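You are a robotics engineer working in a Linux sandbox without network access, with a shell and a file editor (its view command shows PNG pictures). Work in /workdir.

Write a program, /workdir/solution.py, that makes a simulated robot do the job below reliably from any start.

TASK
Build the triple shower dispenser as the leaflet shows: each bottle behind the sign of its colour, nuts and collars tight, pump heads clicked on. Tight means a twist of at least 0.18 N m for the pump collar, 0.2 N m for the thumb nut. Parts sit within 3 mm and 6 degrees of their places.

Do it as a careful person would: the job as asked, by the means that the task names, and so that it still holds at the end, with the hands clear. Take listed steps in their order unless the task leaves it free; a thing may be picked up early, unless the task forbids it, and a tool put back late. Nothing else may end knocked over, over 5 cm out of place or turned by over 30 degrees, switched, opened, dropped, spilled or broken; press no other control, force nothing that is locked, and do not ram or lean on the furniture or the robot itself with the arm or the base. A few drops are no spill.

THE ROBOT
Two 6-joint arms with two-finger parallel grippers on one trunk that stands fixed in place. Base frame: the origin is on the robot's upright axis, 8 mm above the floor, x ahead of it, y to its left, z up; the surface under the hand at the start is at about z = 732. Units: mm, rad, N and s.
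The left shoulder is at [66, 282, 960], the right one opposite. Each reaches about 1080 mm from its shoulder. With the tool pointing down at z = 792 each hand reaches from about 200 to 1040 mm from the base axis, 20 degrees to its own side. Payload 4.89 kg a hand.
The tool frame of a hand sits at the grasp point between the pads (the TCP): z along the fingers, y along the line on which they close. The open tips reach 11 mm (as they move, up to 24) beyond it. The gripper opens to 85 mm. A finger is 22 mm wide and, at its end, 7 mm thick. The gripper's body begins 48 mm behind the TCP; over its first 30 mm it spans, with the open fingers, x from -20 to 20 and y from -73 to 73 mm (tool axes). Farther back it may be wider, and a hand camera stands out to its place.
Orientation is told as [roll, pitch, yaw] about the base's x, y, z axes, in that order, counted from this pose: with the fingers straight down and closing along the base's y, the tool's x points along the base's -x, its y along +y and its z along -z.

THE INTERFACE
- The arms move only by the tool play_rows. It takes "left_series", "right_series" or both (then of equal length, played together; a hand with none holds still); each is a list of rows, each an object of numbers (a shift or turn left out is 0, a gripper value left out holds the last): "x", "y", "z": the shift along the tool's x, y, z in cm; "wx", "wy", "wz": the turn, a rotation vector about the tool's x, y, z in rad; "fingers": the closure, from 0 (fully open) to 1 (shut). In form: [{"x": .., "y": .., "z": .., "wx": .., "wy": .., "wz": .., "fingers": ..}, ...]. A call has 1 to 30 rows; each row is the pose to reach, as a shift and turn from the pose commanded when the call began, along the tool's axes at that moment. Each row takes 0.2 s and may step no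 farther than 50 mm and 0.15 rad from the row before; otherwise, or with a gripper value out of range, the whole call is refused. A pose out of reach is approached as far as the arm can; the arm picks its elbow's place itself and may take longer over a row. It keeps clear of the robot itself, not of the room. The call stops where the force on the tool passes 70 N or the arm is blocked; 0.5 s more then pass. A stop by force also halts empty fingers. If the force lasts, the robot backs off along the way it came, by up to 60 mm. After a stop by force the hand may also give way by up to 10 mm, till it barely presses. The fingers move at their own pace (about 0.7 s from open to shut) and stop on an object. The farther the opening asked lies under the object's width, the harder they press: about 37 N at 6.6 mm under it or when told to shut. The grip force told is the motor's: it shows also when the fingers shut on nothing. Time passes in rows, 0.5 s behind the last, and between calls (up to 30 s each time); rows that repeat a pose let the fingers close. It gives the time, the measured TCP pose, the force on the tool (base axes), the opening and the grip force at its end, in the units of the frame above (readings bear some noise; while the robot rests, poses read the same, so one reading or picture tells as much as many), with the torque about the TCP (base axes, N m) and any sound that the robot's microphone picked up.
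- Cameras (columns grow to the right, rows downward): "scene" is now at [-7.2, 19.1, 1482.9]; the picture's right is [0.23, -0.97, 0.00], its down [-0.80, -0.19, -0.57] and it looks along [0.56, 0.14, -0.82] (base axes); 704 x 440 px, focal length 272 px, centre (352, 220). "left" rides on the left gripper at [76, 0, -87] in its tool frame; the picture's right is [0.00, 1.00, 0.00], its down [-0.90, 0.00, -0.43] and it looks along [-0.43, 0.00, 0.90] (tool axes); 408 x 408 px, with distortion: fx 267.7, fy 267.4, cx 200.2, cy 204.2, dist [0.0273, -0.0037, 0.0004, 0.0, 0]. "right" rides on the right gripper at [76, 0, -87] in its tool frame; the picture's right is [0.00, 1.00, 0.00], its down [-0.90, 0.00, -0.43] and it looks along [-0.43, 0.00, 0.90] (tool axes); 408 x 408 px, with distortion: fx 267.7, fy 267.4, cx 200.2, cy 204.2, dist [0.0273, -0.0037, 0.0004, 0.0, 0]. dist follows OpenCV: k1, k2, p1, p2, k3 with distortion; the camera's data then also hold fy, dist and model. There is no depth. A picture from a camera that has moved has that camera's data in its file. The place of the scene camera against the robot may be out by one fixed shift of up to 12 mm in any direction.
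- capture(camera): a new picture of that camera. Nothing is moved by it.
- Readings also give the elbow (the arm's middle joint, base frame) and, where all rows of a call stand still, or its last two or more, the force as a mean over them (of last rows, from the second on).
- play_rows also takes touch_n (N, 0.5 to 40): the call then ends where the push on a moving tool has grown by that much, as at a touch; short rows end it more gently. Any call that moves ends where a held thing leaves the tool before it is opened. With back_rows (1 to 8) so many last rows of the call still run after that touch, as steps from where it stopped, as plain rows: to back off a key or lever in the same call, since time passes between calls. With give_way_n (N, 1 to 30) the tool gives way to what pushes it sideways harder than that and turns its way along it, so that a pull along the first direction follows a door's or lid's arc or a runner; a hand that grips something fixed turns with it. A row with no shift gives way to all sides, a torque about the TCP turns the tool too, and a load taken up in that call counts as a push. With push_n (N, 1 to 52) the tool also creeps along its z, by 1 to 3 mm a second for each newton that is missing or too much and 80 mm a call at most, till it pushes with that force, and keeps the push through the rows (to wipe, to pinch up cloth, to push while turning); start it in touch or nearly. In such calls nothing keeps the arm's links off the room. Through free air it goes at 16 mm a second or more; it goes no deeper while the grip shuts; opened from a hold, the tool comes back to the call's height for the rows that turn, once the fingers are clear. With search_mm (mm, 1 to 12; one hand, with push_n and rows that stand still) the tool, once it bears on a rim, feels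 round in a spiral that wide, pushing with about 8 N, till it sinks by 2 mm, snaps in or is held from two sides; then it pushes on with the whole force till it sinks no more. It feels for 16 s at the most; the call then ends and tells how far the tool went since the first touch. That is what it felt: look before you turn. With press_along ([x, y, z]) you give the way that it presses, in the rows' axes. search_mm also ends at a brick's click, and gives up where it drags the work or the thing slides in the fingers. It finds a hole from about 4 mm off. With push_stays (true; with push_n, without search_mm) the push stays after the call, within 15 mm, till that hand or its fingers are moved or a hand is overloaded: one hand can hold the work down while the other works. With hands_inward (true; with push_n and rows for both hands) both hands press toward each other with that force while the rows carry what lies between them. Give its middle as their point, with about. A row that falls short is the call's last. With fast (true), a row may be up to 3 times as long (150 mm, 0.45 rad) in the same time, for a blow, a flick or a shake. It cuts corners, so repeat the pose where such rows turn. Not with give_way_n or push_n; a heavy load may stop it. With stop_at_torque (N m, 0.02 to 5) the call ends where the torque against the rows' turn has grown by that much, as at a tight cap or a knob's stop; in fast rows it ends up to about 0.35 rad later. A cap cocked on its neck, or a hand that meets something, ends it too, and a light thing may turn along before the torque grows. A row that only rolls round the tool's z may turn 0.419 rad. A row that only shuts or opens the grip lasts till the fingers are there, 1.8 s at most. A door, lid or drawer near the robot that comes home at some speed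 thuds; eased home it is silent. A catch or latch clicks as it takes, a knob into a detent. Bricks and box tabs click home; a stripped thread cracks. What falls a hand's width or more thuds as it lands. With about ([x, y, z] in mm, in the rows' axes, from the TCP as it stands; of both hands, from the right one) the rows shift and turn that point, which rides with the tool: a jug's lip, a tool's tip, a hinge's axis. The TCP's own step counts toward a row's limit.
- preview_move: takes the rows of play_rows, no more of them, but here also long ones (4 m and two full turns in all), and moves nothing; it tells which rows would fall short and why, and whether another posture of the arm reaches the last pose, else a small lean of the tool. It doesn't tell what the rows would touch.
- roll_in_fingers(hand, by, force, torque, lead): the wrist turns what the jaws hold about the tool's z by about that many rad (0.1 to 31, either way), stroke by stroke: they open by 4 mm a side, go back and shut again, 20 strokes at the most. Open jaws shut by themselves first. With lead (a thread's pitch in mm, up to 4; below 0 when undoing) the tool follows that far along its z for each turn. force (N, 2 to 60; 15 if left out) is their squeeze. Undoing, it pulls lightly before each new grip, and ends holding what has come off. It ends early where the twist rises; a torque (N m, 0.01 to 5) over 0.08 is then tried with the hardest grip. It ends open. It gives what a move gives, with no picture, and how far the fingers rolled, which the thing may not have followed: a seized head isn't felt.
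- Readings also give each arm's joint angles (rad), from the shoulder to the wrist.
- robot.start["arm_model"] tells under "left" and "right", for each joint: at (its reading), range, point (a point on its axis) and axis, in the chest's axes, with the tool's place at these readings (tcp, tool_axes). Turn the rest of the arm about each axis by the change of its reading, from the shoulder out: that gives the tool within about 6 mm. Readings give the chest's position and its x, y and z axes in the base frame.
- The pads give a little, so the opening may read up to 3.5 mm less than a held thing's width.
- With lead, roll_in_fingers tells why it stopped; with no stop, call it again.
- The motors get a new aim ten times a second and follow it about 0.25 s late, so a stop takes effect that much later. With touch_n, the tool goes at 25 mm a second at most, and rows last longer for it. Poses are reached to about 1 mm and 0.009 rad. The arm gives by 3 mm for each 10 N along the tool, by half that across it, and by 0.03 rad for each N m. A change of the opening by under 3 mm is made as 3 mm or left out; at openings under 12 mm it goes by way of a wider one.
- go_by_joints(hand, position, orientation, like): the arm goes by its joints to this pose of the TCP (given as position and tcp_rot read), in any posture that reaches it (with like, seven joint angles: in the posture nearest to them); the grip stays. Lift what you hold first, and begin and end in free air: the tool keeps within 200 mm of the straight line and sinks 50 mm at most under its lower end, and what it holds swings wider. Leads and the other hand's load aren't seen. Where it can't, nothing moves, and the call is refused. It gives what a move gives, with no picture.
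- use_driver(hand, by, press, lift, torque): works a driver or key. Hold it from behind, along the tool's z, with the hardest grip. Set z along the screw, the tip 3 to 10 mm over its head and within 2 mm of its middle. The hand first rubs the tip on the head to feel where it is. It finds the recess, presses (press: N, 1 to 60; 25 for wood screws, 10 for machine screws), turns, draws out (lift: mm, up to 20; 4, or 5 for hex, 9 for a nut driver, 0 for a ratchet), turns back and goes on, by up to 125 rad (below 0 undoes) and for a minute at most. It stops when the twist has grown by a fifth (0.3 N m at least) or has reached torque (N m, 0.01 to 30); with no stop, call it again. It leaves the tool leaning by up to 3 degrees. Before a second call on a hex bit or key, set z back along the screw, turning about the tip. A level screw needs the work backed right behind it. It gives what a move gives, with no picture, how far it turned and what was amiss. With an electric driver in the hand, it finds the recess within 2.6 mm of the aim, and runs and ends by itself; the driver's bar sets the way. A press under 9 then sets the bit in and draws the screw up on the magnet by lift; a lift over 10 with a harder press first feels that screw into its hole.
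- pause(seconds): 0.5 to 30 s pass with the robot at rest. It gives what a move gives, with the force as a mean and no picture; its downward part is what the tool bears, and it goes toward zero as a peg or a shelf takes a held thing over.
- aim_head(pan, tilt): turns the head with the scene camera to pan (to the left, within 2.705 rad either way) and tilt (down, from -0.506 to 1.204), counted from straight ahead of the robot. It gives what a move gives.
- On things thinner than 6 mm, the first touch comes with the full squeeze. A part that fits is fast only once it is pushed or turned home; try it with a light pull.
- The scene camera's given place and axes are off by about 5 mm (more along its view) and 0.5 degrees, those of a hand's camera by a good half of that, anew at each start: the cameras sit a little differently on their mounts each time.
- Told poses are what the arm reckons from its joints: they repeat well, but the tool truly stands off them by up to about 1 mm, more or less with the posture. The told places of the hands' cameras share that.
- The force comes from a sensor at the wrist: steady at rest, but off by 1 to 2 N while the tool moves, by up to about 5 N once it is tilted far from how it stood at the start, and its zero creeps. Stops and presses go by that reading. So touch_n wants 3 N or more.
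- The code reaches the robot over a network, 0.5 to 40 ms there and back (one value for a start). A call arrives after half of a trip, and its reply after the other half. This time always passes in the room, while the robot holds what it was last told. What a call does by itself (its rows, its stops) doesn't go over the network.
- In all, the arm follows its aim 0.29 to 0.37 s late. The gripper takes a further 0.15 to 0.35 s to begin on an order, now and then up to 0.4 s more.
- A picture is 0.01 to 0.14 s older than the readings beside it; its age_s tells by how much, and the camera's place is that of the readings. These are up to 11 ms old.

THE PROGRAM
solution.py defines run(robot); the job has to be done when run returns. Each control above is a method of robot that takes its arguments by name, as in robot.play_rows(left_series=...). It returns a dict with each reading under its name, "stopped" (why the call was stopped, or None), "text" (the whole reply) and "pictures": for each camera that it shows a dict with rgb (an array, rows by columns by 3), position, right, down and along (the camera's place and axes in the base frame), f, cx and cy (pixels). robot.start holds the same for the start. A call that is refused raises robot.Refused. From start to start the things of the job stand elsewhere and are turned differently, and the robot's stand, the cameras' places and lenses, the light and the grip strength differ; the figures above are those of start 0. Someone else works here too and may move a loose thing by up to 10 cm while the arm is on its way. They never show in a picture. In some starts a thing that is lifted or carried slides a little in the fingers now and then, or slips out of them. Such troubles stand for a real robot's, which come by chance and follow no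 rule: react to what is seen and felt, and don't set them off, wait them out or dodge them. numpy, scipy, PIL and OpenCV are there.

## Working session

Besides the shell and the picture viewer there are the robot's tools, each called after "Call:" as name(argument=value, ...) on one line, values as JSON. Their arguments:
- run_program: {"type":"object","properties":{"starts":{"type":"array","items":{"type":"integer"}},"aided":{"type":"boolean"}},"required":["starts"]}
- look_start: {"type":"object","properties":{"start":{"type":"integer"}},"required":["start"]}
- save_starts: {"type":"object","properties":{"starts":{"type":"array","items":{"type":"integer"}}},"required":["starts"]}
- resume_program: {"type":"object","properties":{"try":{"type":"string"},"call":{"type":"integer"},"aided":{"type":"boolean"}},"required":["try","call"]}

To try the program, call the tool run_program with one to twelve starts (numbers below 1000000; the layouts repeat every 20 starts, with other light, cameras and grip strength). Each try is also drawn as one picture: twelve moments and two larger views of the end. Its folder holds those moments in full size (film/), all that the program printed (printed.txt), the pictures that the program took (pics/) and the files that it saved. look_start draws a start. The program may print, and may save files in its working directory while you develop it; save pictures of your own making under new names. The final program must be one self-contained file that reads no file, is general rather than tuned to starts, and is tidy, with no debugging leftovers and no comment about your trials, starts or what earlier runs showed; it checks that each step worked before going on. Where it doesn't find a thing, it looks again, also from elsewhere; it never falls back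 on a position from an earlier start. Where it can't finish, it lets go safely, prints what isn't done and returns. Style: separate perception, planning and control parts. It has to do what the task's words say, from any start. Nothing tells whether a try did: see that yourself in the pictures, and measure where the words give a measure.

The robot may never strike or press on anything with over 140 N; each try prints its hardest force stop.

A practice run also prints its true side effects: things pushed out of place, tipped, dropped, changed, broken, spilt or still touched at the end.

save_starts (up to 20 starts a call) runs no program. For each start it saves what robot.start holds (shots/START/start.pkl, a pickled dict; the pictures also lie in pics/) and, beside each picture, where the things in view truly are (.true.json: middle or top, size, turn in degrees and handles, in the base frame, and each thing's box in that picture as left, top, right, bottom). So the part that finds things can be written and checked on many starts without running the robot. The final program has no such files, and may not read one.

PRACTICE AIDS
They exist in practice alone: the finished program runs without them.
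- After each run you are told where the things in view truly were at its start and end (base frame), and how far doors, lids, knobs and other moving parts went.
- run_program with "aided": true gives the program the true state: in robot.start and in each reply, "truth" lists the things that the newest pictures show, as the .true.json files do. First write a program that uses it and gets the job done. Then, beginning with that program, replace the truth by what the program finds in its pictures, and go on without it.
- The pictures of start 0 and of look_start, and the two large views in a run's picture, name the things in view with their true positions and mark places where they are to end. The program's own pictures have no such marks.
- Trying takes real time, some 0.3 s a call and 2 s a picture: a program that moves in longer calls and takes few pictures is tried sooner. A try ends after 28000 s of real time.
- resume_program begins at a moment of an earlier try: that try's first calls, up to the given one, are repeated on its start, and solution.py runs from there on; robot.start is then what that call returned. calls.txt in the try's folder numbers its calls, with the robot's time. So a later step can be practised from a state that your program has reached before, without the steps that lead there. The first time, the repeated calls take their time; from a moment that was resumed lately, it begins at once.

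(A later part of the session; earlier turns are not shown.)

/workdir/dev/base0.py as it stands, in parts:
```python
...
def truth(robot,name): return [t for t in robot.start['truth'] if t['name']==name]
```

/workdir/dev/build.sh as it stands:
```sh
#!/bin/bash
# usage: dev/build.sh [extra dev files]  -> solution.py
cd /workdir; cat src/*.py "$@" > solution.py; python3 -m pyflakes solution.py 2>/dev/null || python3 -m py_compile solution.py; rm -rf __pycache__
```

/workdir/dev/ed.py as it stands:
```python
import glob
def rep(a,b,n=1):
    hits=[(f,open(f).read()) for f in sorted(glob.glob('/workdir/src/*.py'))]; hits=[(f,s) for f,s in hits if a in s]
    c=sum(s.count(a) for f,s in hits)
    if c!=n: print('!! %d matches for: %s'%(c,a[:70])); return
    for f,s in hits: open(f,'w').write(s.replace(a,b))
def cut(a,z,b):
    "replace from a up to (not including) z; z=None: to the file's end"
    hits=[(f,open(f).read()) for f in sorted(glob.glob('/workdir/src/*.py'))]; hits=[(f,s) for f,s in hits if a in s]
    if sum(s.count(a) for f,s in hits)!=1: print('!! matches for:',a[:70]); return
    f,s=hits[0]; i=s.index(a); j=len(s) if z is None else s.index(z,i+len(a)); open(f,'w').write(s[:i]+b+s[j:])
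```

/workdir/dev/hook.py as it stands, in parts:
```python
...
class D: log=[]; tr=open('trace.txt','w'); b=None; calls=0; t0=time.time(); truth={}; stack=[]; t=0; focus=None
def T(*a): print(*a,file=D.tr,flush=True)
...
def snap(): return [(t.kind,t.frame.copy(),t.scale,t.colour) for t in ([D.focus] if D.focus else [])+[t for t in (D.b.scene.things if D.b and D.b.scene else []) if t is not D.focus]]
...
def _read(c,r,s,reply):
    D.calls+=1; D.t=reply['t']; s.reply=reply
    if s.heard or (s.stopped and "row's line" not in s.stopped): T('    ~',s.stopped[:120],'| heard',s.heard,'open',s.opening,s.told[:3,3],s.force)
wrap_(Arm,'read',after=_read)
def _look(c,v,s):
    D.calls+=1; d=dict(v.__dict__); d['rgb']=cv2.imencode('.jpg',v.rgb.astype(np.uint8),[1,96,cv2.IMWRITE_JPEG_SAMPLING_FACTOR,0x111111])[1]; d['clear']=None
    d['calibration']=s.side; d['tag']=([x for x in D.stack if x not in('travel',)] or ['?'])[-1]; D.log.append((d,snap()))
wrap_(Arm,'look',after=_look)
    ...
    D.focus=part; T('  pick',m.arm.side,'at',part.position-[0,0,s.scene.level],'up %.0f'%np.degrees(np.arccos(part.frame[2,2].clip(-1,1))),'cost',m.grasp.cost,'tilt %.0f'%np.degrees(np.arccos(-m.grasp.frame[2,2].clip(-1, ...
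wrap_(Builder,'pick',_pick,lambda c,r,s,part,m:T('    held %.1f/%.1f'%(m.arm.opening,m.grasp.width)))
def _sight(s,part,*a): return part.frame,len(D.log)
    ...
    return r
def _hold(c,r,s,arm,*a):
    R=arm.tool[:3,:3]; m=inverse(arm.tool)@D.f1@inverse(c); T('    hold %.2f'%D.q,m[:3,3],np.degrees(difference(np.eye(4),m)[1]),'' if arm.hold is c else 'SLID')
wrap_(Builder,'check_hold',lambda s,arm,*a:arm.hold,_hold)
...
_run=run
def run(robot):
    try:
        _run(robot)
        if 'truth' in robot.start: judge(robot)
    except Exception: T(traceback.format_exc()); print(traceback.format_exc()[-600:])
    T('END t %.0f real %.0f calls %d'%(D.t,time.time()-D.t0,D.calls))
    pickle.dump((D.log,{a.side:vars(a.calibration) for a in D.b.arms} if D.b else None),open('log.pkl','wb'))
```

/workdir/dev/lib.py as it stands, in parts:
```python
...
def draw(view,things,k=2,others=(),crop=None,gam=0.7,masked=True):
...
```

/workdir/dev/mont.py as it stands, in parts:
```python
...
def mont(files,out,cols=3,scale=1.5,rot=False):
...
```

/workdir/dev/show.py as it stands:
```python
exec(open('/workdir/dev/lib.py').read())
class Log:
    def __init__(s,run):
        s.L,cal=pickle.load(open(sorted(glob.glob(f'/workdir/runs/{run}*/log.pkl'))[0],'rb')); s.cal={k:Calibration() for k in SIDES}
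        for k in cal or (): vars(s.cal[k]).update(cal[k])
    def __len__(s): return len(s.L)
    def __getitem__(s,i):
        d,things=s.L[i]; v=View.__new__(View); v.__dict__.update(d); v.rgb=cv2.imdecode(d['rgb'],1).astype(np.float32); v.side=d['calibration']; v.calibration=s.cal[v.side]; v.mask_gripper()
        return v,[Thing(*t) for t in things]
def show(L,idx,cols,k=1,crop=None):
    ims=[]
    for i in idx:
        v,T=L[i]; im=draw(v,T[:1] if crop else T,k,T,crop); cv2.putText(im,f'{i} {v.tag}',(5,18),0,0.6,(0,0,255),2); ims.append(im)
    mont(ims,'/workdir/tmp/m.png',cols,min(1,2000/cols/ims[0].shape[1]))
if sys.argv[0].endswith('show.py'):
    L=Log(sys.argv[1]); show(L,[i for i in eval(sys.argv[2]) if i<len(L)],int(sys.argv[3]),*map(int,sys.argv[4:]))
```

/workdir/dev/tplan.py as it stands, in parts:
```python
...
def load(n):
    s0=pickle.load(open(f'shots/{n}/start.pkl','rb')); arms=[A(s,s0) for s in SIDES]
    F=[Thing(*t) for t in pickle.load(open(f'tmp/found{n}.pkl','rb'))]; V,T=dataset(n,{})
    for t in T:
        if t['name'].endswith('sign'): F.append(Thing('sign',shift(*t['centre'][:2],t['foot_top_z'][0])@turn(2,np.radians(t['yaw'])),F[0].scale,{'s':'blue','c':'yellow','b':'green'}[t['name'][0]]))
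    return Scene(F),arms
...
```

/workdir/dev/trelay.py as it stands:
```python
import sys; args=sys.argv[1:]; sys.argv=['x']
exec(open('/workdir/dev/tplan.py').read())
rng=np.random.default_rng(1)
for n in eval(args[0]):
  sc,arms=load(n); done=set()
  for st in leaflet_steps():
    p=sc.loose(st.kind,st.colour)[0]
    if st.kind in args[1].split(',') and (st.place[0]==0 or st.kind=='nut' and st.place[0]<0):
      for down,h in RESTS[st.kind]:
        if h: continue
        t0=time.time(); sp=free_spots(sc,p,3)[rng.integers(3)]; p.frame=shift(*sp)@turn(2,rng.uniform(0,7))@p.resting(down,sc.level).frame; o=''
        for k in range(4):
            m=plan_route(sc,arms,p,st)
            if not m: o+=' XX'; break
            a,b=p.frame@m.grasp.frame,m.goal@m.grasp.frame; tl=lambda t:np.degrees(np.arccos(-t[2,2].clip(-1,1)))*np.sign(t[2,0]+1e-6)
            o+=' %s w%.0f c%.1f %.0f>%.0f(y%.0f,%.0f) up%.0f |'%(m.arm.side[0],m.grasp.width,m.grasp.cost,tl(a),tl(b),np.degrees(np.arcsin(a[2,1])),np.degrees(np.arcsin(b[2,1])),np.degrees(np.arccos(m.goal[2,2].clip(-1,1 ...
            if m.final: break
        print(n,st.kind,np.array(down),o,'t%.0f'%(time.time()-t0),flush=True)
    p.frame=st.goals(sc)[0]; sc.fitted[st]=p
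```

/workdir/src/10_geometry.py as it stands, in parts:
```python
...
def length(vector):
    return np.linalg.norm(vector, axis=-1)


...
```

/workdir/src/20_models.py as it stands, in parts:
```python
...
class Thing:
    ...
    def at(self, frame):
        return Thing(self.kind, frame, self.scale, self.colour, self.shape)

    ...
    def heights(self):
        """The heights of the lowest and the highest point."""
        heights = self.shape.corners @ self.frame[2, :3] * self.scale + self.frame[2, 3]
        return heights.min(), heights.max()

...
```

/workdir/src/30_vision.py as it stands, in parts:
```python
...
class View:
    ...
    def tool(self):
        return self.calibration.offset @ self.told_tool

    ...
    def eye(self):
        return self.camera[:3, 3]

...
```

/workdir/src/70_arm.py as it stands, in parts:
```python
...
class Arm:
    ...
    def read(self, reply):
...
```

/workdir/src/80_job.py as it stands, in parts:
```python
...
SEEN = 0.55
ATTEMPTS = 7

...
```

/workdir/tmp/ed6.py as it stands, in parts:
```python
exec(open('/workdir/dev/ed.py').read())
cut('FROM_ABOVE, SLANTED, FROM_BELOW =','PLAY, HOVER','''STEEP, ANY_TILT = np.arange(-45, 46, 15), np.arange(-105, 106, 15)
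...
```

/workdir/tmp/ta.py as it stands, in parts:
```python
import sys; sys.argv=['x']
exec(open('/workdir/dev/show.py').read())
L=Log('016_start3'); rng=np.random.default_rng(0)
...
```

View /workdir/tmp/m.png

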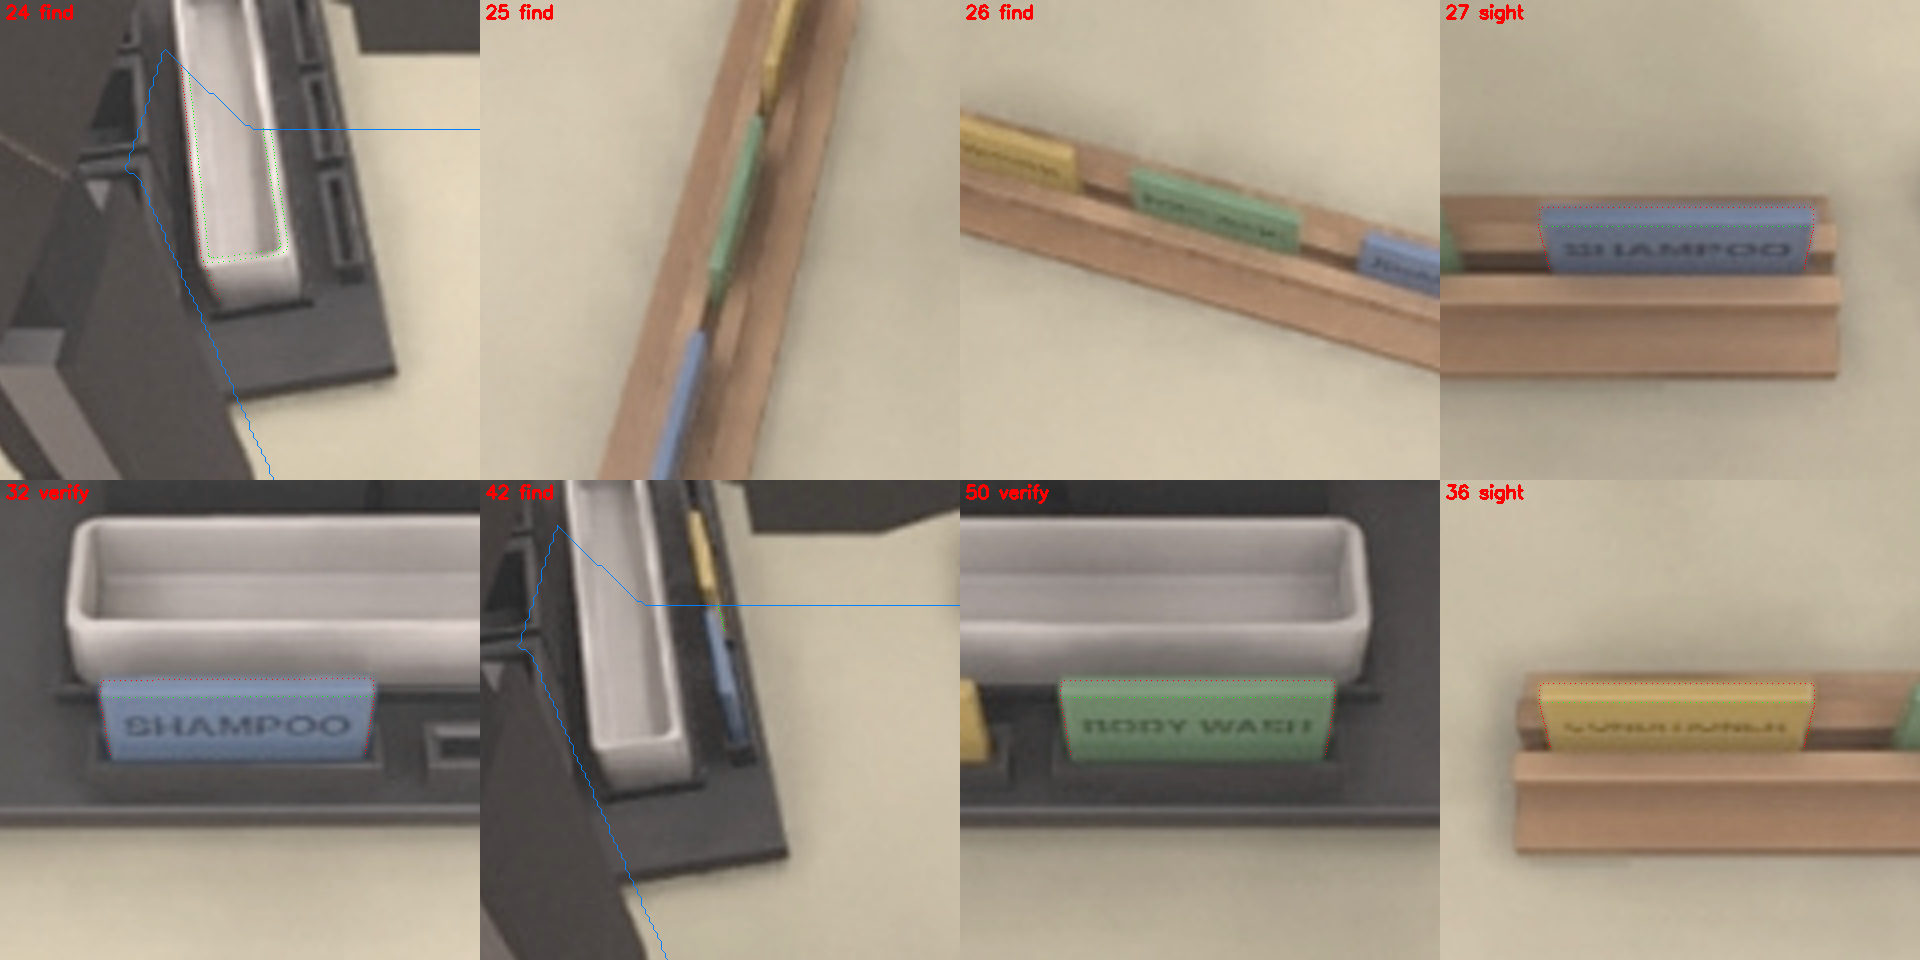

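```bash
cd /workdir && python3 - <<'EOF'
exec(open('/workdir/dev/ed.py').read())
rep("ATTEMPTS = 7","ATTEMPTS = 12")
s=open('dev/hook.py').read()
s=s.replace("D.log.append((d,snap()))","d['truth']=D.truth; d['call']=D.calls; D.log.append((d,snap()))")
s=s.replace("'' if arm.hold is c else 'SLID')","'' if arm.hold is c else 'SLID',tru(arm.load.at(arm.tool@c),R))")
s=s.replace("def _hold(","""def tru(t,R=np.eye(3)):
    c=[u for u in D.truth if t.kind in u['name']]
    if not c: return ''
    u=min(c,key=lambda u:length(u['centre']-t.pivot)); return 'true %s'%(np.r_[(u['centre']-t.pivot)[:2],u['foot_top_z'][0]-t.heights[0]]@R)
def _hold(""")
s=s.replace("""    try:
        _run(robot)
""","""    cap=robot.capture
    class R:
        def __getattr__(s,n): return getattr(robot,n)
        def capture(s,**k): r=cap(**k); D.truth=r.get('truth',[]); return r
    try:
        _run(R())
""")
s=s.replace("T('    ~',s.stopped[:120],","T('    ~ t%.1f'%D.t,s.stopped[:120],").replace("T('    held %.1f/%.1f'%(m.arm.opening,m.grasp.width))","T('    held %.1f/%.1f t%.1f'%(m.arm.opening,m.grasp.width,D.t))")
open('dev/hook.py','w').write(s)
EOF
python3 -c "
import pickle;T=pickle.load(open('/workdir/runs/016_start3/truth.pkl','rb'));print(T[0]);print(T[-1])"; dev/build.sh dev/hook.py
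```

```text
{'name': 'dispenser stand', 'centre': [552.0, 90.0, 799.0], 'size': [263.0, 135.0, 116.0], 'yaw': -79.0, 'tilt': 0, 'foot_top_z': [741.0, 857.0]}
{'name': 'pump head', 'centre': [419.0, -188.0, 762.0], 'size': [23.0, 62.0, 22.0], 'yaw': -91.0, 'tilt': 0, 'foot_top_z': [751.0, 773.0]}
```

Call:
run_program(starts=[0,1,4,5,6,7], aided=true)

```text
start 0: the program ran to its end; ended at 577 s after 334 calls; force stops 0; side effects: none; picture: runs/019_start0/film.png
truly, at the start (base frame, mm): dispenser stand middle [545.0, 126.0, 792.0], turned 162.0 degrees; drip tray middle [338.0, 440.0, 742.0], turned -88.0 degrees; square bottle middle [610.0, 404.0, 789.0], turned -111.0 degrees; shampoo sign middle [481.0, 322.0, 752.0], turned -69.0 degrees; pump insert middle [594.0, -42.0, 805.0], turned -105.0 degrees; square bottle middle [580.0, 483.0, 789.0], turned -97.0 degrees; conditioner sign middle [434.0, 444.0, 752.0], turned -69.0 degrees; pump insert middle [581.0, -93.0, 805.0], turned -105.0 degrees; square bottle middle [606.0, 275.0, 789.0], turned -100.0 degrees; body wash sign middle [458.0, 383.0, 752.0], turned -69.0 degrees; pump insert middle [567.0, -145.0, 805.0], turned -105.0 degrees; locking bar middle [320.0, 138.0, 750.0], turned -97.0 degrees; pump collar middle [395.0, -4.0, 740.0], turned 82.0 degrees; pump head middle [410.0, -170.0, 754.0], turned -104.0 degrees; pump collar middle [492.0, -81.0, 740.0], turned 50.0 degrees; pump head middle [397.0, -226.0, 754.0], turned -104.0 degrees
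truly, at the end (base frame, mm): dispenser stand middle [545.0, 126.0, 792.0], turned 162.0 degrees; drip tray middle [554.0, 150.0, 752.0], turned -18.0 degrees; square bottle middle [610.0, 404.0, 789.0], turned -111.0 degrees; shampoo sign middle [624.0, 164.0, 755.0], turned 162.0 degrees; pump insert middle [594.0, -42.0, 805.0], turned -105.0 degrees; square bottle middle [580.0, 483.0, 789.0], turned -97.0 degrees; conditioner sign middle [434.0, 444.0, 752.0], turned -69.0 degrees; pump insert middle [581.0, -93.0, 805.0], turned -105.0 degrees; square bottle middle [606.0, 275.0, 789.0], turned -100.0 degrees; body wash sign middle [458.0, 383.0, 752.0], turned -69.0 degrees; pump insert middle [567.0, -145.0, 805.0], turned -105.0 degrees; locking bar middle [320.0, 138.0, 750.0], turned -97.0 degrees; pump collar middle [395.0, -4.0, 740.0], turned 82.0 degrees; pump head middle [410.0, -170.0, 754.0], turned -104.0 degrees; pump collar middle [492.0, -81.0, 740.0], turned 50.0 degrees; pump head middle [397.0, -226.0, 754.0], turned -104.0 degrees
yellow sign: the yellow sign is not where it was
yellow sign: the yellow sign is not where it was
yellow sign: the yellow sign is not where it was
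yellow sign: the yellow sign is not where it was
yellow sign: the yellow sign is not where it was
yellow sign: the yellow sign is not where it was
yellow sign: the yellow sign is not where it was
yellow sign: the yellow sign is not where it was
yellow sign: the yellow sign is not where it was
yellow sign: the yellow sign is not where it was
yellow sign: the yellow sign is not where it was
yellow sign: the yellow sign is not where it was
Stopped, as the yellow sign could not be fitted. Not done: yellow sign, green sign, blue bottle, yellow bottle, green bottle, bar, left nut, right nut, left insert, middle insert, right insert, left collar, middle collar, right collar, left head, middle head, right head.

start 1: the program ran to its end; ended at 1951 s after 993 calls; force stops 0; side effects: none; picture: runs/019_start1/film.png
truly, at the start (base frame, mm): dispenser stand middle [487.0, 96.0, 810.0], turned 173.0 degrees; drip tray middle [292.0, 391.0, 759.0], turned 101.0 degrees; square bottle middle [618.0, 271.0, 807.0], turned -109.0 degrees; shampoo sign middle [417.0, 290.0, 769.0], turned -93.0 degrees; pump insert middle [572.0, -155.0, 824.0], turned -106.0 degrees; square bottle middle [617.0, 432.0, 807.0], turned -76.0 degrees; conditioner sign middle [424.0, 424.0, 769.0], turned -93.0 degrees; pump insert middle [557.0, -207.0, 824.0], turned -106.0 degrees; square bottle middle [515.0, 273.0, 807.0], turned -92.0 degrees; body wash sign middle [420.0, 357.0, 769.0], turned -93.0 degrees; pump insert middle [541.0, -259.0, 824.0], turned -106.0 degrees; locking bar middle [281.0, 23.0, 766.0], turned -96.0 degrees; pump collar middle [475.0, -52.0, 757.0], turned -100.0 degrees; pump head middle [362.0, -221.0, 771.0], turned -100.0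 degrees; pump collar middle [465.0, -192.0, 757.0], turned 96.0 degrees; pump head middle [352.0, -275.0, 771.0], turned -100.0 degrees
truly, at the end (base frame, mm): dispenser stand middle [484.0, 100.0, 810.0], turned 173.0 degrees; drip tray middle [488.0, 125.0, 769.0], turned 173.0 degrees; square bottle middle [545.0, 58.0, 817.0], turned -96.0 degrees; shampoo sign middle [557.0, 152.0, 773.0], turned 173.0 degrees; pump insert middle [415.0, 74.0, 843.0], turned -81.0 degrees; square bottle middle [480.0, 67.0, 817.0], turned -97.0 degrees; conditioner sign middle [489.0, 160.0, 777.0], turned 173.0 degrees; pump insert middle [480.0, 67.0, 843.0], turned -81.0 degrees; square bottle middle [415.0, 74.0, 817.0], turned -97.0 degrees; body wash sign middle [428.0, 169.0, 773.0], turned 173.0 degrees; pump insert middle [545.0, 58.0, 843.0], turned -67.0 degrees; locking bar middle [481.0, 67.0, 853.0], turned -7.0 degrees; pump collar middle [415.0, 74.0, 872.0], turned 28.0 degrees; pump head middle [548.0, 79.0, 908.0], turned 173.0 degrees; pump collar middle [545.0, 58.0, 872.0], turned -126.0 degrees; pump head middle [418.0, 95.0, 908.0], turned 174.0 degrees
green sign: the green sign slipped out of the fingers
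yellow bottle: the yellow bottle is not where it was
yellow bottle: the yellow bottle is not where it was
yellow bottle: the yellow bottle is not where it was
yellow bottle: the yellow bottle is not where it was
bar: the bar slipped out of the fingers
left collar: the collar is not where it was
The dispenser is built.

start 4: the program ran to its end; ended at 1704 s after 804 calls; force stops 0; side effects: none; picture: runs/019_start4/film.png
truly, at the start (base frame, mm): dispenser stand middle [577.0, -3.0, 795.0], turned -92.0 degrees; drip tray middle [624.0, 549.0, 745.0], turned 6.0 degrees; square bottle middle [509.0, 283.0, 792.0], turned -124.0 degrees; shampoo sign middle [402.0, 255.0, 755.0], turned -91.0 degrees; pump insert middle [627.0, -234.0, 808.0], turned -93.0 degrees; square bottle middle [615.0, 412.0, 792.0], turned -109.0 degrees; conditioner sign middle [405.0, 384.0, 755.0], turned -91.0 degrees; pump insert middle [625.0, -286.0, 808.0], turned -93.0 degrees; square bottle middle [619.0, 214.0, 792.0], turned -85.0 degrees; body wash sign middle [404.0, 319.0, 755.0], turned -91.0 degrees; pump insert middle [622.0, -339.0, 808.0], turned -93.0 degrees; locking bar middle [371.0, 71.0, 753.0], turned -88.0 degrees; pump collar middle [440.0, -90.0, 744.0], turned 68.0 degrees; pump head middle [435.0, -223.0, 756.0], turned -98.0 degrees; pump collar middle [515.0, -198.0, 744.0], turned 61.0 degrees; pump head middle [427.0, -279.0, 756.0], turned -98.0 degrees
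truly, at the end (base frame, mm): dispenser stand middle [577.0, -3.0, 795.0], turned -92.0 degrees; drip tray middle [552.0, -3.0, 755.0], turned -92.0 degrees; square bottle middle [612.0, 59.0, 801.0], turned 179.0 degrees; shampoo sign middle [520.0, 62.0, 758.0], turned -92.0 degrees; pump insert middle [609.0, -4.0, 826.0], turned -76.0 degrees; square bottle middle [609.0, -4.0, 801.0], turned 179.0 degrees; conditioner sign middle [518.0, 1.0, 763.0], turned -92.0 degrees; square bottle middle [607.0, -67.0, 801.0], turned -91.0 degrees; body wash sign middle [515.0, -63.0, 758.0], turned -92.0 degrees; locking bar middle [609.0, -5.0, 836.0], turned -92.0 degrees; pump collar middle [612.0, 59.0, 854.0], turned 153.0 degrees; pump head middle [590.0, -3.0, 890.0], turned -92.0 degrees; pump collar middle [609.0, -4.0, 854.0], turned 157.0 degrees; pump head middle [592.0, 60.0, 890.0], turned -92.0 degrees; pump collar middle [607.0, -67.0, 854.0], turned -174.0 degrees; pump head middle [588.0, -66.0, 889.0], turned -93.0 degrees
The dispenser is built.

start 5: the program ran to its end; ended at 2610 s after 1275 calls; force stops 0; side effects: none; picture: runs/019_start5/film.png
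truly, at the start (base frame, mm): dispenser stand middle [533.0, -72.0, 805.0], turned -5.0 degrees; drip tray middle [455.0, 164.0, 749.0], turned 93.0 degrees; square bottle middle [627.0, 297.0, 802.0], turned -123.0 degrees; shampoo sign middle [376.0, 251.0, 760.0], turned -61.0 degrees; pump insert middle [638.0, -231.0, 820.0], turned -92.0 degrees; square bottle middle [535.0, 429.0, 802.0], turned -85.0 degrees; conditioner sign middle [306.0, 379.0, 760.0], turned -61.0 degrees; pump insert middle [636.0, -290.0, 820.0], turned -92.0 degrees; square bottle middle [591.0, 98.0, 802.0], turned -101.0 degrees; body wash sign middle [341.0, 315.0, 760.0], turned -61.0 degrees; pump insert middle [635.0, -349.0, 820.0], turned -92.0 degrees; locking bar middle [330.0, 15.0, 754.0], turned -97.0 degrees; pump collar middle [552.0, -255.0, 747.0], turned 108.0 degrees; pump head middle [459.0, -159.0, 751.0], turned -85.0 degrees; pump collar middle [516.0, -196.0, 747.0], turned 89.0 degrees; pump head middle [390.0, -282.0, 754.0], turned -90.0 degrees
truly, at the end (base frame, mm): dispenser stand middle [531.0, -73.0, 805.0], turned -5.0 degrees; drip tray middle [530.0, -101.0, 760.0], turned 175.0 degrees; square bottle middle [465.0, -30.0, 812.0], turned 175.0 degrees; shampoo sign middle [455.0, -132.0, 764.0], turned -5.0 degrees; square bottle middle [535.0, -37.0, 812.0], turned -95.0 degrees; conditioner sign middle [526.0, -140.0, 764.0], turned -5.0 degrees; body wash sign middle [596.0, -146.0, 764.0], turned -5.0 degrees; pump insert middle [465.0, -31.0, 840.0], turned -60.0 degrees; locking bar middle [536.0, -36.0, 852.0], turned 175.0 degrees; pump collar middle [535.0, -37.0, 872.0], turned 18.0 degrees; pump head middle [518.0, -261.0,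 747.0], turned 130.0 degrees; pump collar middle [465.0, -30.0, 872.0], turned -12.0 degrees; pump head middle [390.0, -282.0, 754.0], turned -90.0 degrees; pump head middle [390.0, -333.0, 754.0], turned -90.0 degrees; thumb nut middle [404.0, -24.0, 863.0], turned -12.0 degrees; twine spool middle [420.0, -862.0, 785.0], turned -90.0 degrees
yellow sign: the yellow sign does not go in
left head: the head did not click
left head: the head did not click
left head: the fingers met something on the way to the head
left head: the fingers met something on the way to the head
left head: the fingers met something on the way to the head
left head: the fingers met something on the way to the head
left head: the fingers met something on the way to the head
left head: the fingers met something on the way to the head
left head: the fingers met something on the way to the head
left head: the fingers met something on the way to the head
Stopped, as the left head could not be fitted. Not done: left head, middle head, right head.

start 6: the program ran to its end; ended at 497 s after 263 calls; force stops 0; side effects: none; picture: runs/019_start6/film.png
truly, at the start (base frame, mm): dispenser stand middle [530.0, 32.0, 798.0], turned -98.0 degrees; drip tray middle [400.0, 257.0, 747.0], turned 88.0 degrees; square bottle middle [534.0, 307.0, 795.0], turned 58.0 degrees; shampoo sign middle [292.0, 215.0, 757.0], turned -108.0 degrees; pump insert middle [566.0, -172.0, 811.0], turned -81.0 degrees; square bottle middle [577.0, 402.0, 795.0], turned -62.0 degrees; conditioner sign middle [334.0, 342.0, 757.0], turned -108.0 degrees; pump insert middle [575.0, -225.0, 811.0], turned -81.0 degrees; square bottle middle [521.0, 228.0, 795.0], turned -82.0 degrees; body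 wash sign middle [313.0, 278.0, 757.0], turned -108.0 degrees; pump insert middle [584.0, -278.0, 811.0], turned -81.0 degrees; locking bar middle [368.0, -21.0, 754.0], turned -90.0 degrees; pump collar middle [450.0, -185.0, 745.0], turned -27.0 degrees; pump head middle [354.0, -204.0, 758.0], turned -46.0 degrees; pump collar middle [469.0, -240.0, 745.0], turned 84.0 degrees; pump head middle [359.0, -268.0, 758.0], turned -89.0 degrees
truly, at the end (base frame, mm): dispenser stand middle [530.0, 32.0, 798.0], turned -98.0 degrees; drip tray middle [505.0, 35.0, 757.0], turned 82.0 degrees; square bottle middle [534.0, 307.0, 795.0], turned 58.0 degrees; shampoo sign middle [478.0, 105.0, 760.0], turned -98.0 degrees; pump insert middle [566.0, -172.0, 811.0], turned -81.0 degrees; square bottle middle [577.0, 402.0, 795.0], turned -62.0 degrees; conditioner sign middle [333.0, 342.0, 757.0], turned -109.0 degrees; pump insert middle [575.0, -225.0, 811.0], turned -81.0 degrees; square bottle middle [521.0, 228.0, 795.0], turned -82.0 degrees; body wash sign middle [312.0, 279.0, 757.0], turned -109.0 degrees; pump insert middle [584.0, -278.0, 811.0], turned -81.0 degrees; locking bar middle [368.0, -21.0, 754.0], turned -90.0 degrees; pump collar middle [450.0, -185.0, 745.0], turned -27.0 degrees; pump head middle [354.0, -204.0, 758.0], turned -46.0 degrees; pump collar middle [469.0, -240.0, 745.0], turned 84.0 degrees; pump head middle [359.0, -268.0, 758.0], turned -89.0 degrees
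yellow sign: no grasp takes the yellow sign to its place
yellow sign: no grasp takes the yellow sign to its place
yellow sign: no grasp takes the yellow sign to its place
yellow sign: no grasp takes the yellow sign to its place
yellow sign: no grasp takes the yellow sign to its place
yellow sign: no grasp takes the yellow sign to its place
yellow sign: no grasp takes the yellow sign to its place
yellow sign: no grasp takes the yellow sign to its place
yellow sign: no grasp takes the yellow sign to its place
yellow sign: no grasp takes the yellow sign to its place
yellow sign: no grasp takes the yellow sign to its place
yellow sign: no grasp takes the yellow sign to its place
Stopped, as the yellow sign could not be fitted. Not done: yellow sign, green sign, blue bottle, yellow bottle, green bottle, bar, left nut, right nut, left insert, middle insert, right insert, left collar, middle collar, right collar, left head, middle head, right head.

start 7: the program ran to its end; ended at 1779 s after 830 calls; force stops 0; side effects: none; picture: runs/019_start7/film.png
truly, at the start (base frame, mm): dispenser stand middle [584.0, 215.0, 808.0], turned -169.0 degrees; drip tray middle [445.0, 467.0, 759.0], turned -69.0 degrees; square bottle middle [585.0, 444.0, 806.0], turned -97.0 degrees; shampoo sign middle [342.0, 378.0, 768.0], turned -97.0 degrees; pump insert middle [696.0, 21.0, 822.0], turned -101.0 degrees; square bottle middle [573.0, 534.0, 806.0], turned -100.0 degrees; conditioner sign middle [358.0, 507.0, 768.0], turned -97.0 degrees; pump insert middle [686.0, -31.0, 822.0], turned -101.0 degrees; square bottle middle [675.0, 359.0, 806.0], turned -86.0 degrees; body wash sign middle [350.0, 442.0, 768.0], turned -97.0 degrees; pump insert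 middle [676.0, -82.0, 822.0], turned -101.0 degrees; locking bar middle [372.0, 179.0, 766.0], turned -100.0 degrees; pump collar middle [591.0, -30.0, 758.0], turned -49.0 degrees; pump head middle [440.0, -5.0, 770.0], turned -76.0 degrees; pump collar middle [587.0, -136.0, 758.0], turned 75.0 degrees; pump head middle [440.0, -58.0, 770.0], turned -23.0 degrees
truly, at the end (base frame, mm): dispenser stand middle [580.0, 215.0, 808.0], turned -169.0 degrees; drip tray middle [576.0, 239.0, 768.0], turned -169.0 degrees; square bottle middle [648.0, 195.0, 815.0], turned -79.0 degrees; shampoo sign middle [631.0, 284.0, 772.0], turned -169.0 degrees; pump insert middle [648.0, 195.0, 840.0], turned -73.0 degrees; square bottle middle [586.0, 183.0, 815.0], turned -169.0 degrees; conditioner sign middle [569.0, 273.0, 772.0], turned -169.0 degrees; pump insert middle [587.0, 184.0, 840.0], turned -79.0 degrees; square bottle middle [524.0, 171.0, 815.0], turned -79.0 degrees; body wash sign middle [508.0, 261.0, 772.0], turned -169.0 degrees; pump insert middle [525.0, 171.0, 840.0], turned -90.0 degrees; locking bar middle [587.0, 183.0, 850.0], turned 11.0 degrees; pump collar middle [524.0, 171.0, 868.0], turned 170.0 degrees; pump head middle [583.0, 203.0, 903.0], turned -170.0 degrees; pump collar middle [648.0, 195.0, 868.0], turned -48.0 degrees; pump head middle [644.0, 215.0, 903.0], turned -169.0 degrees
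The dispenser is built.
```

```bash
cd /workdir; cat > dev/sec.sh <<'EOF'
#!/bin/bash
# dev/sec.sh RUN 'step name' [maxlines]
awk -v s="== $2" 'index($0,"== ")==1{p=(index($0,s)==1)} p' /workdir/runs/$1/trace.txt | sed 's/  */ /g;s/array//g;s/np.float64//g;s/; the commanded pose is now the measured one//;s/\[ /[/g;s/ \]/]/g' | cut -c1-${W:-170} | head -${3:-40}
EOF
chmod +x dev/sec.sh; for n in 0 1 4 5 6; do dev/sec.sh 019_start$n 'yellow sign' $([ $n = 0 -o $n = 6 ] && echo 5 || echo 24); done; tail -qn1 runs/019*/trace.txt
```

```text
== yellow sign view 33 call 144 t 233 real 199
 search yellow sign [('0.75', ([434.1, 443.6, 4.9]), 0)]
 pick left at [434.1 443.6 4.9] up 0 cost 0.6 tilt 0 lift 30 
 !! the yellow sign is not where it was in sight [view 38 call 159]
 search yellow sign [('0.87', ([434.1, 443.7, 4.9]), 0)]
== yellow sign view 33 call 145 t 236 real 203
 search yellow sign [('0.75', ([423.9, 424.3, -2.1]), 0)]
 pick left at [423.9 424.3 -2.1] up 0 cost 2.5 tilt 0 lift 30 
 sight [0.7 4.5 0.] [0. 0. 0.6] like 0.68 0.88
 held 4.1/3.9 t272.9
 hold 0.73 [0.5 0.1 0.3] [0.1 0.1 -1.4] true [4.6 -0.2 -8.]
 hold 0.83 [0. -0. -2.3] [0. 2.6 -0.3] true [4.7 -0. -8.9]
 stand 0.72 [0.2 0.1 0.] [0. 0. 0.]
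 lower True [-0.3 0.2 -0.2] [0.1 0.1 -0.1] [-0.4 0.5 0.1]
 stand 0.69 [-0.4 0.1 0.] [0. 0. -0.]
 verify 0.69 [-2.7 0.5 0.5] [-0. 0. 0.1]
== yellow sign view 33 call 144 t 231 real 189
 search yellow sign [('0.62', ([404.2, 384.6, -1.2]), 0)]
 pick left at [404.2 384.6 -1.2] up 0 cost 2.5 tilt 0 lift 30 
 sight [0.8 0.1 0.] [0. 0. 0.4] like 0.79 0.84
 held 3.6/3.8 t270.1
 hold 0.80 [0.2 -0. -1.3] [0.2 -5.2 -1.1] SLID true [-0.7 0.2 -6.9]
 hold 0.80 [-0.2 0. -2.9] [-0.2 2.7 0.] true [1.4 -0.2 -2.9]
 stand 0.66 [-0. -0.3 0.] [0. 0. 0.]
 lower True [0.2 0.1 0.8] [0.2 0.2 0.2] [0.2 -0.1 0.8]
 stand 0.65 [0. -0.1 0.] [0. 0. -0.]
 verify 0.66 [-0.1 1.1 0.7] [0.1 -0.2 -0.6]
== yellow sign view 33 call 145 t 231 real 191
 search yellow sign [('0.85', ([308.5, 379.9, 0.9]), 0)]
 pick left at [308.5 379.9 0.9] up 0 cost 2.5 tilt 15 lift 30 
 sight [-1.6 -0.4 6.8] [0. 0. 0.1] like 0.84 0.88
 held 4.5/4.3 t271.8
 hold 0.69 [5.4 -0.2 1.] [-0. -8.3 -1.2] SLID true [-0.4 -1.5 1.4]
 hold 0.85 [1.3 -0.1 -1.8] [-0. 0.1 0.3] true [-2.7 -0.4 4.8]
 stand 0.75 [0.2 0.3 0.] [0. 0. 0.]
 lower False [0.4 0.1 4.5] [0.2 -0.2 0.1] [1.2 0.4 -0.3]
 ~ t289.1 stopped in row 8 (left hand): it sank and bears again, or is held from two sides; the commanded pose is now the measured | heard open 4.5 [538.6 -138.9 797.4] [
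 push (8,) {'search_mm': 3} [-0.9 1. -0.4] [-0.7 -0.9 1.3] [1.7 0.4 -0.3] : [538.6, -138.9, 797.4] left_tcp_rot: [-0.014, 0.387, -0.093] left_contact_force: [1.7, 0.4, -0
 hold 0.85 [1.3 -0. -1.6] [-0. 0.1 -0.1] true [-2. 0.1 3.5]
 stand 0.78 [0.1 -0.2 0.] [0. 0. -0.]
 lower False [0.3 0.1 13.] [0.1 -0.1 -0.1] [1.1 0.2 -0.9]
 ~ t298.5 stopped in row 8 (left hand): it sank and bears again, or is held from two sides; the commanded pose is now the measured | heard open 4.5 [539.3 -140.3 797.7] [
 push (8,) {'search_mm': 3} [-0.3 -0.1 -8.6] [0.6 -0.2 0.3] [0.7 0.2 0.8] : [539.3, -140.3, 797.7] left_tcp_rot: [0.007, 0.403, -0.107] left_contact_force: [0.7, 0.2, 0.8
 hold 0.85 [1.2 -0. -1.4] [-0. 0.1 0.6] true [-2.7 -0.1 4.4]
 stand 0.75 [0. -0. 0.] [0. 0. 0.]
 lower False [0.2 -0. 13.] [0.1 0.1 0.1] [0.8 0.4 -0.6]
 push (8,) {'search_mm': 3} [-2.2 2.8 -9.2] [-1.1 -0.5 0.4] [-7.1 -3.6 9.2] : [537.5, -137.4, 797.1] left_tcp_rot: [-0.026, 0.398, -0.115] left_contact_force: [-7.1, -3.6
 !! the yellow sign does not go in in insert [view 42 call 197]
 hold 0.81 [0.4 -0.3 -1.3] [-0.2 -0.2 -1.1] true [-3.3 -1.4 4.2]
 lower False [-0. 0.1 11.6] [0.2 -0.1 -0.] [0.2 -0.2 -0.4]
 search yellow sign [('0.66', ([309.2, 378.8, 0.]), 0)]
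== yellow sign view 33 call 145 t 240 real 206
 search yellow sign [('0.70', ([333.3, 342.4, -1.7]), 0)]
 search yellow sign [('0.85', ([333.6, 342.7, -1.7]), 0)]
 search yellow sign [('0.79', ([333.6, 342.3, -1.7]), 0)]
 search yellow sign [('0.81', ([333.5, 342.3, -1.7]), 0)]
END t 577 real 389 calls 334
END t 1951 real 1752 calls 993
END t 1704 real 1592 calls 804
END t 2610 real 2210 calls 1275
END t 497 real 377 calls 263
END t 1779 real 1840 calls 830
```

```bash
cd /workdir && cat > dev/multi.py <<'EOF'
import sys; args=sys.argv[1:]; sys.argv=['x']
exec(open('/workdir/dev/show.py').read())
# usage: multi.py "run:i,j run:k" cols k crop
ims=[]; k=int(args[2]); crop=int(args[3]) if len(args)>3 else None
for spec in args[0].split():
    r,idx=spec.split(':'); L=Log(r+'/..'*0 if False else r)
    for i in eval('['+idx+']'):
        v,T=L[i]; im=draw(v,T[:1] if crop else T,k,T,crop); cv2.putText(im,f'{r[-7:]} {i} {v.tag}',(5,18),0,0.6,(0,0,255),2); ims.append(im)
cols=int(args[1]); mont(ims,'/workdir/tmp/m.png',cols,min(1,1800/cols/ims[0].shape[1]))
EOF
python3 dev/multi.py "019_start0:36,37 019_start1:36,37,38,39,40,41 019_start4:36,37,38,39,40,41" 5 3 60
```

```text
(no output)
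```

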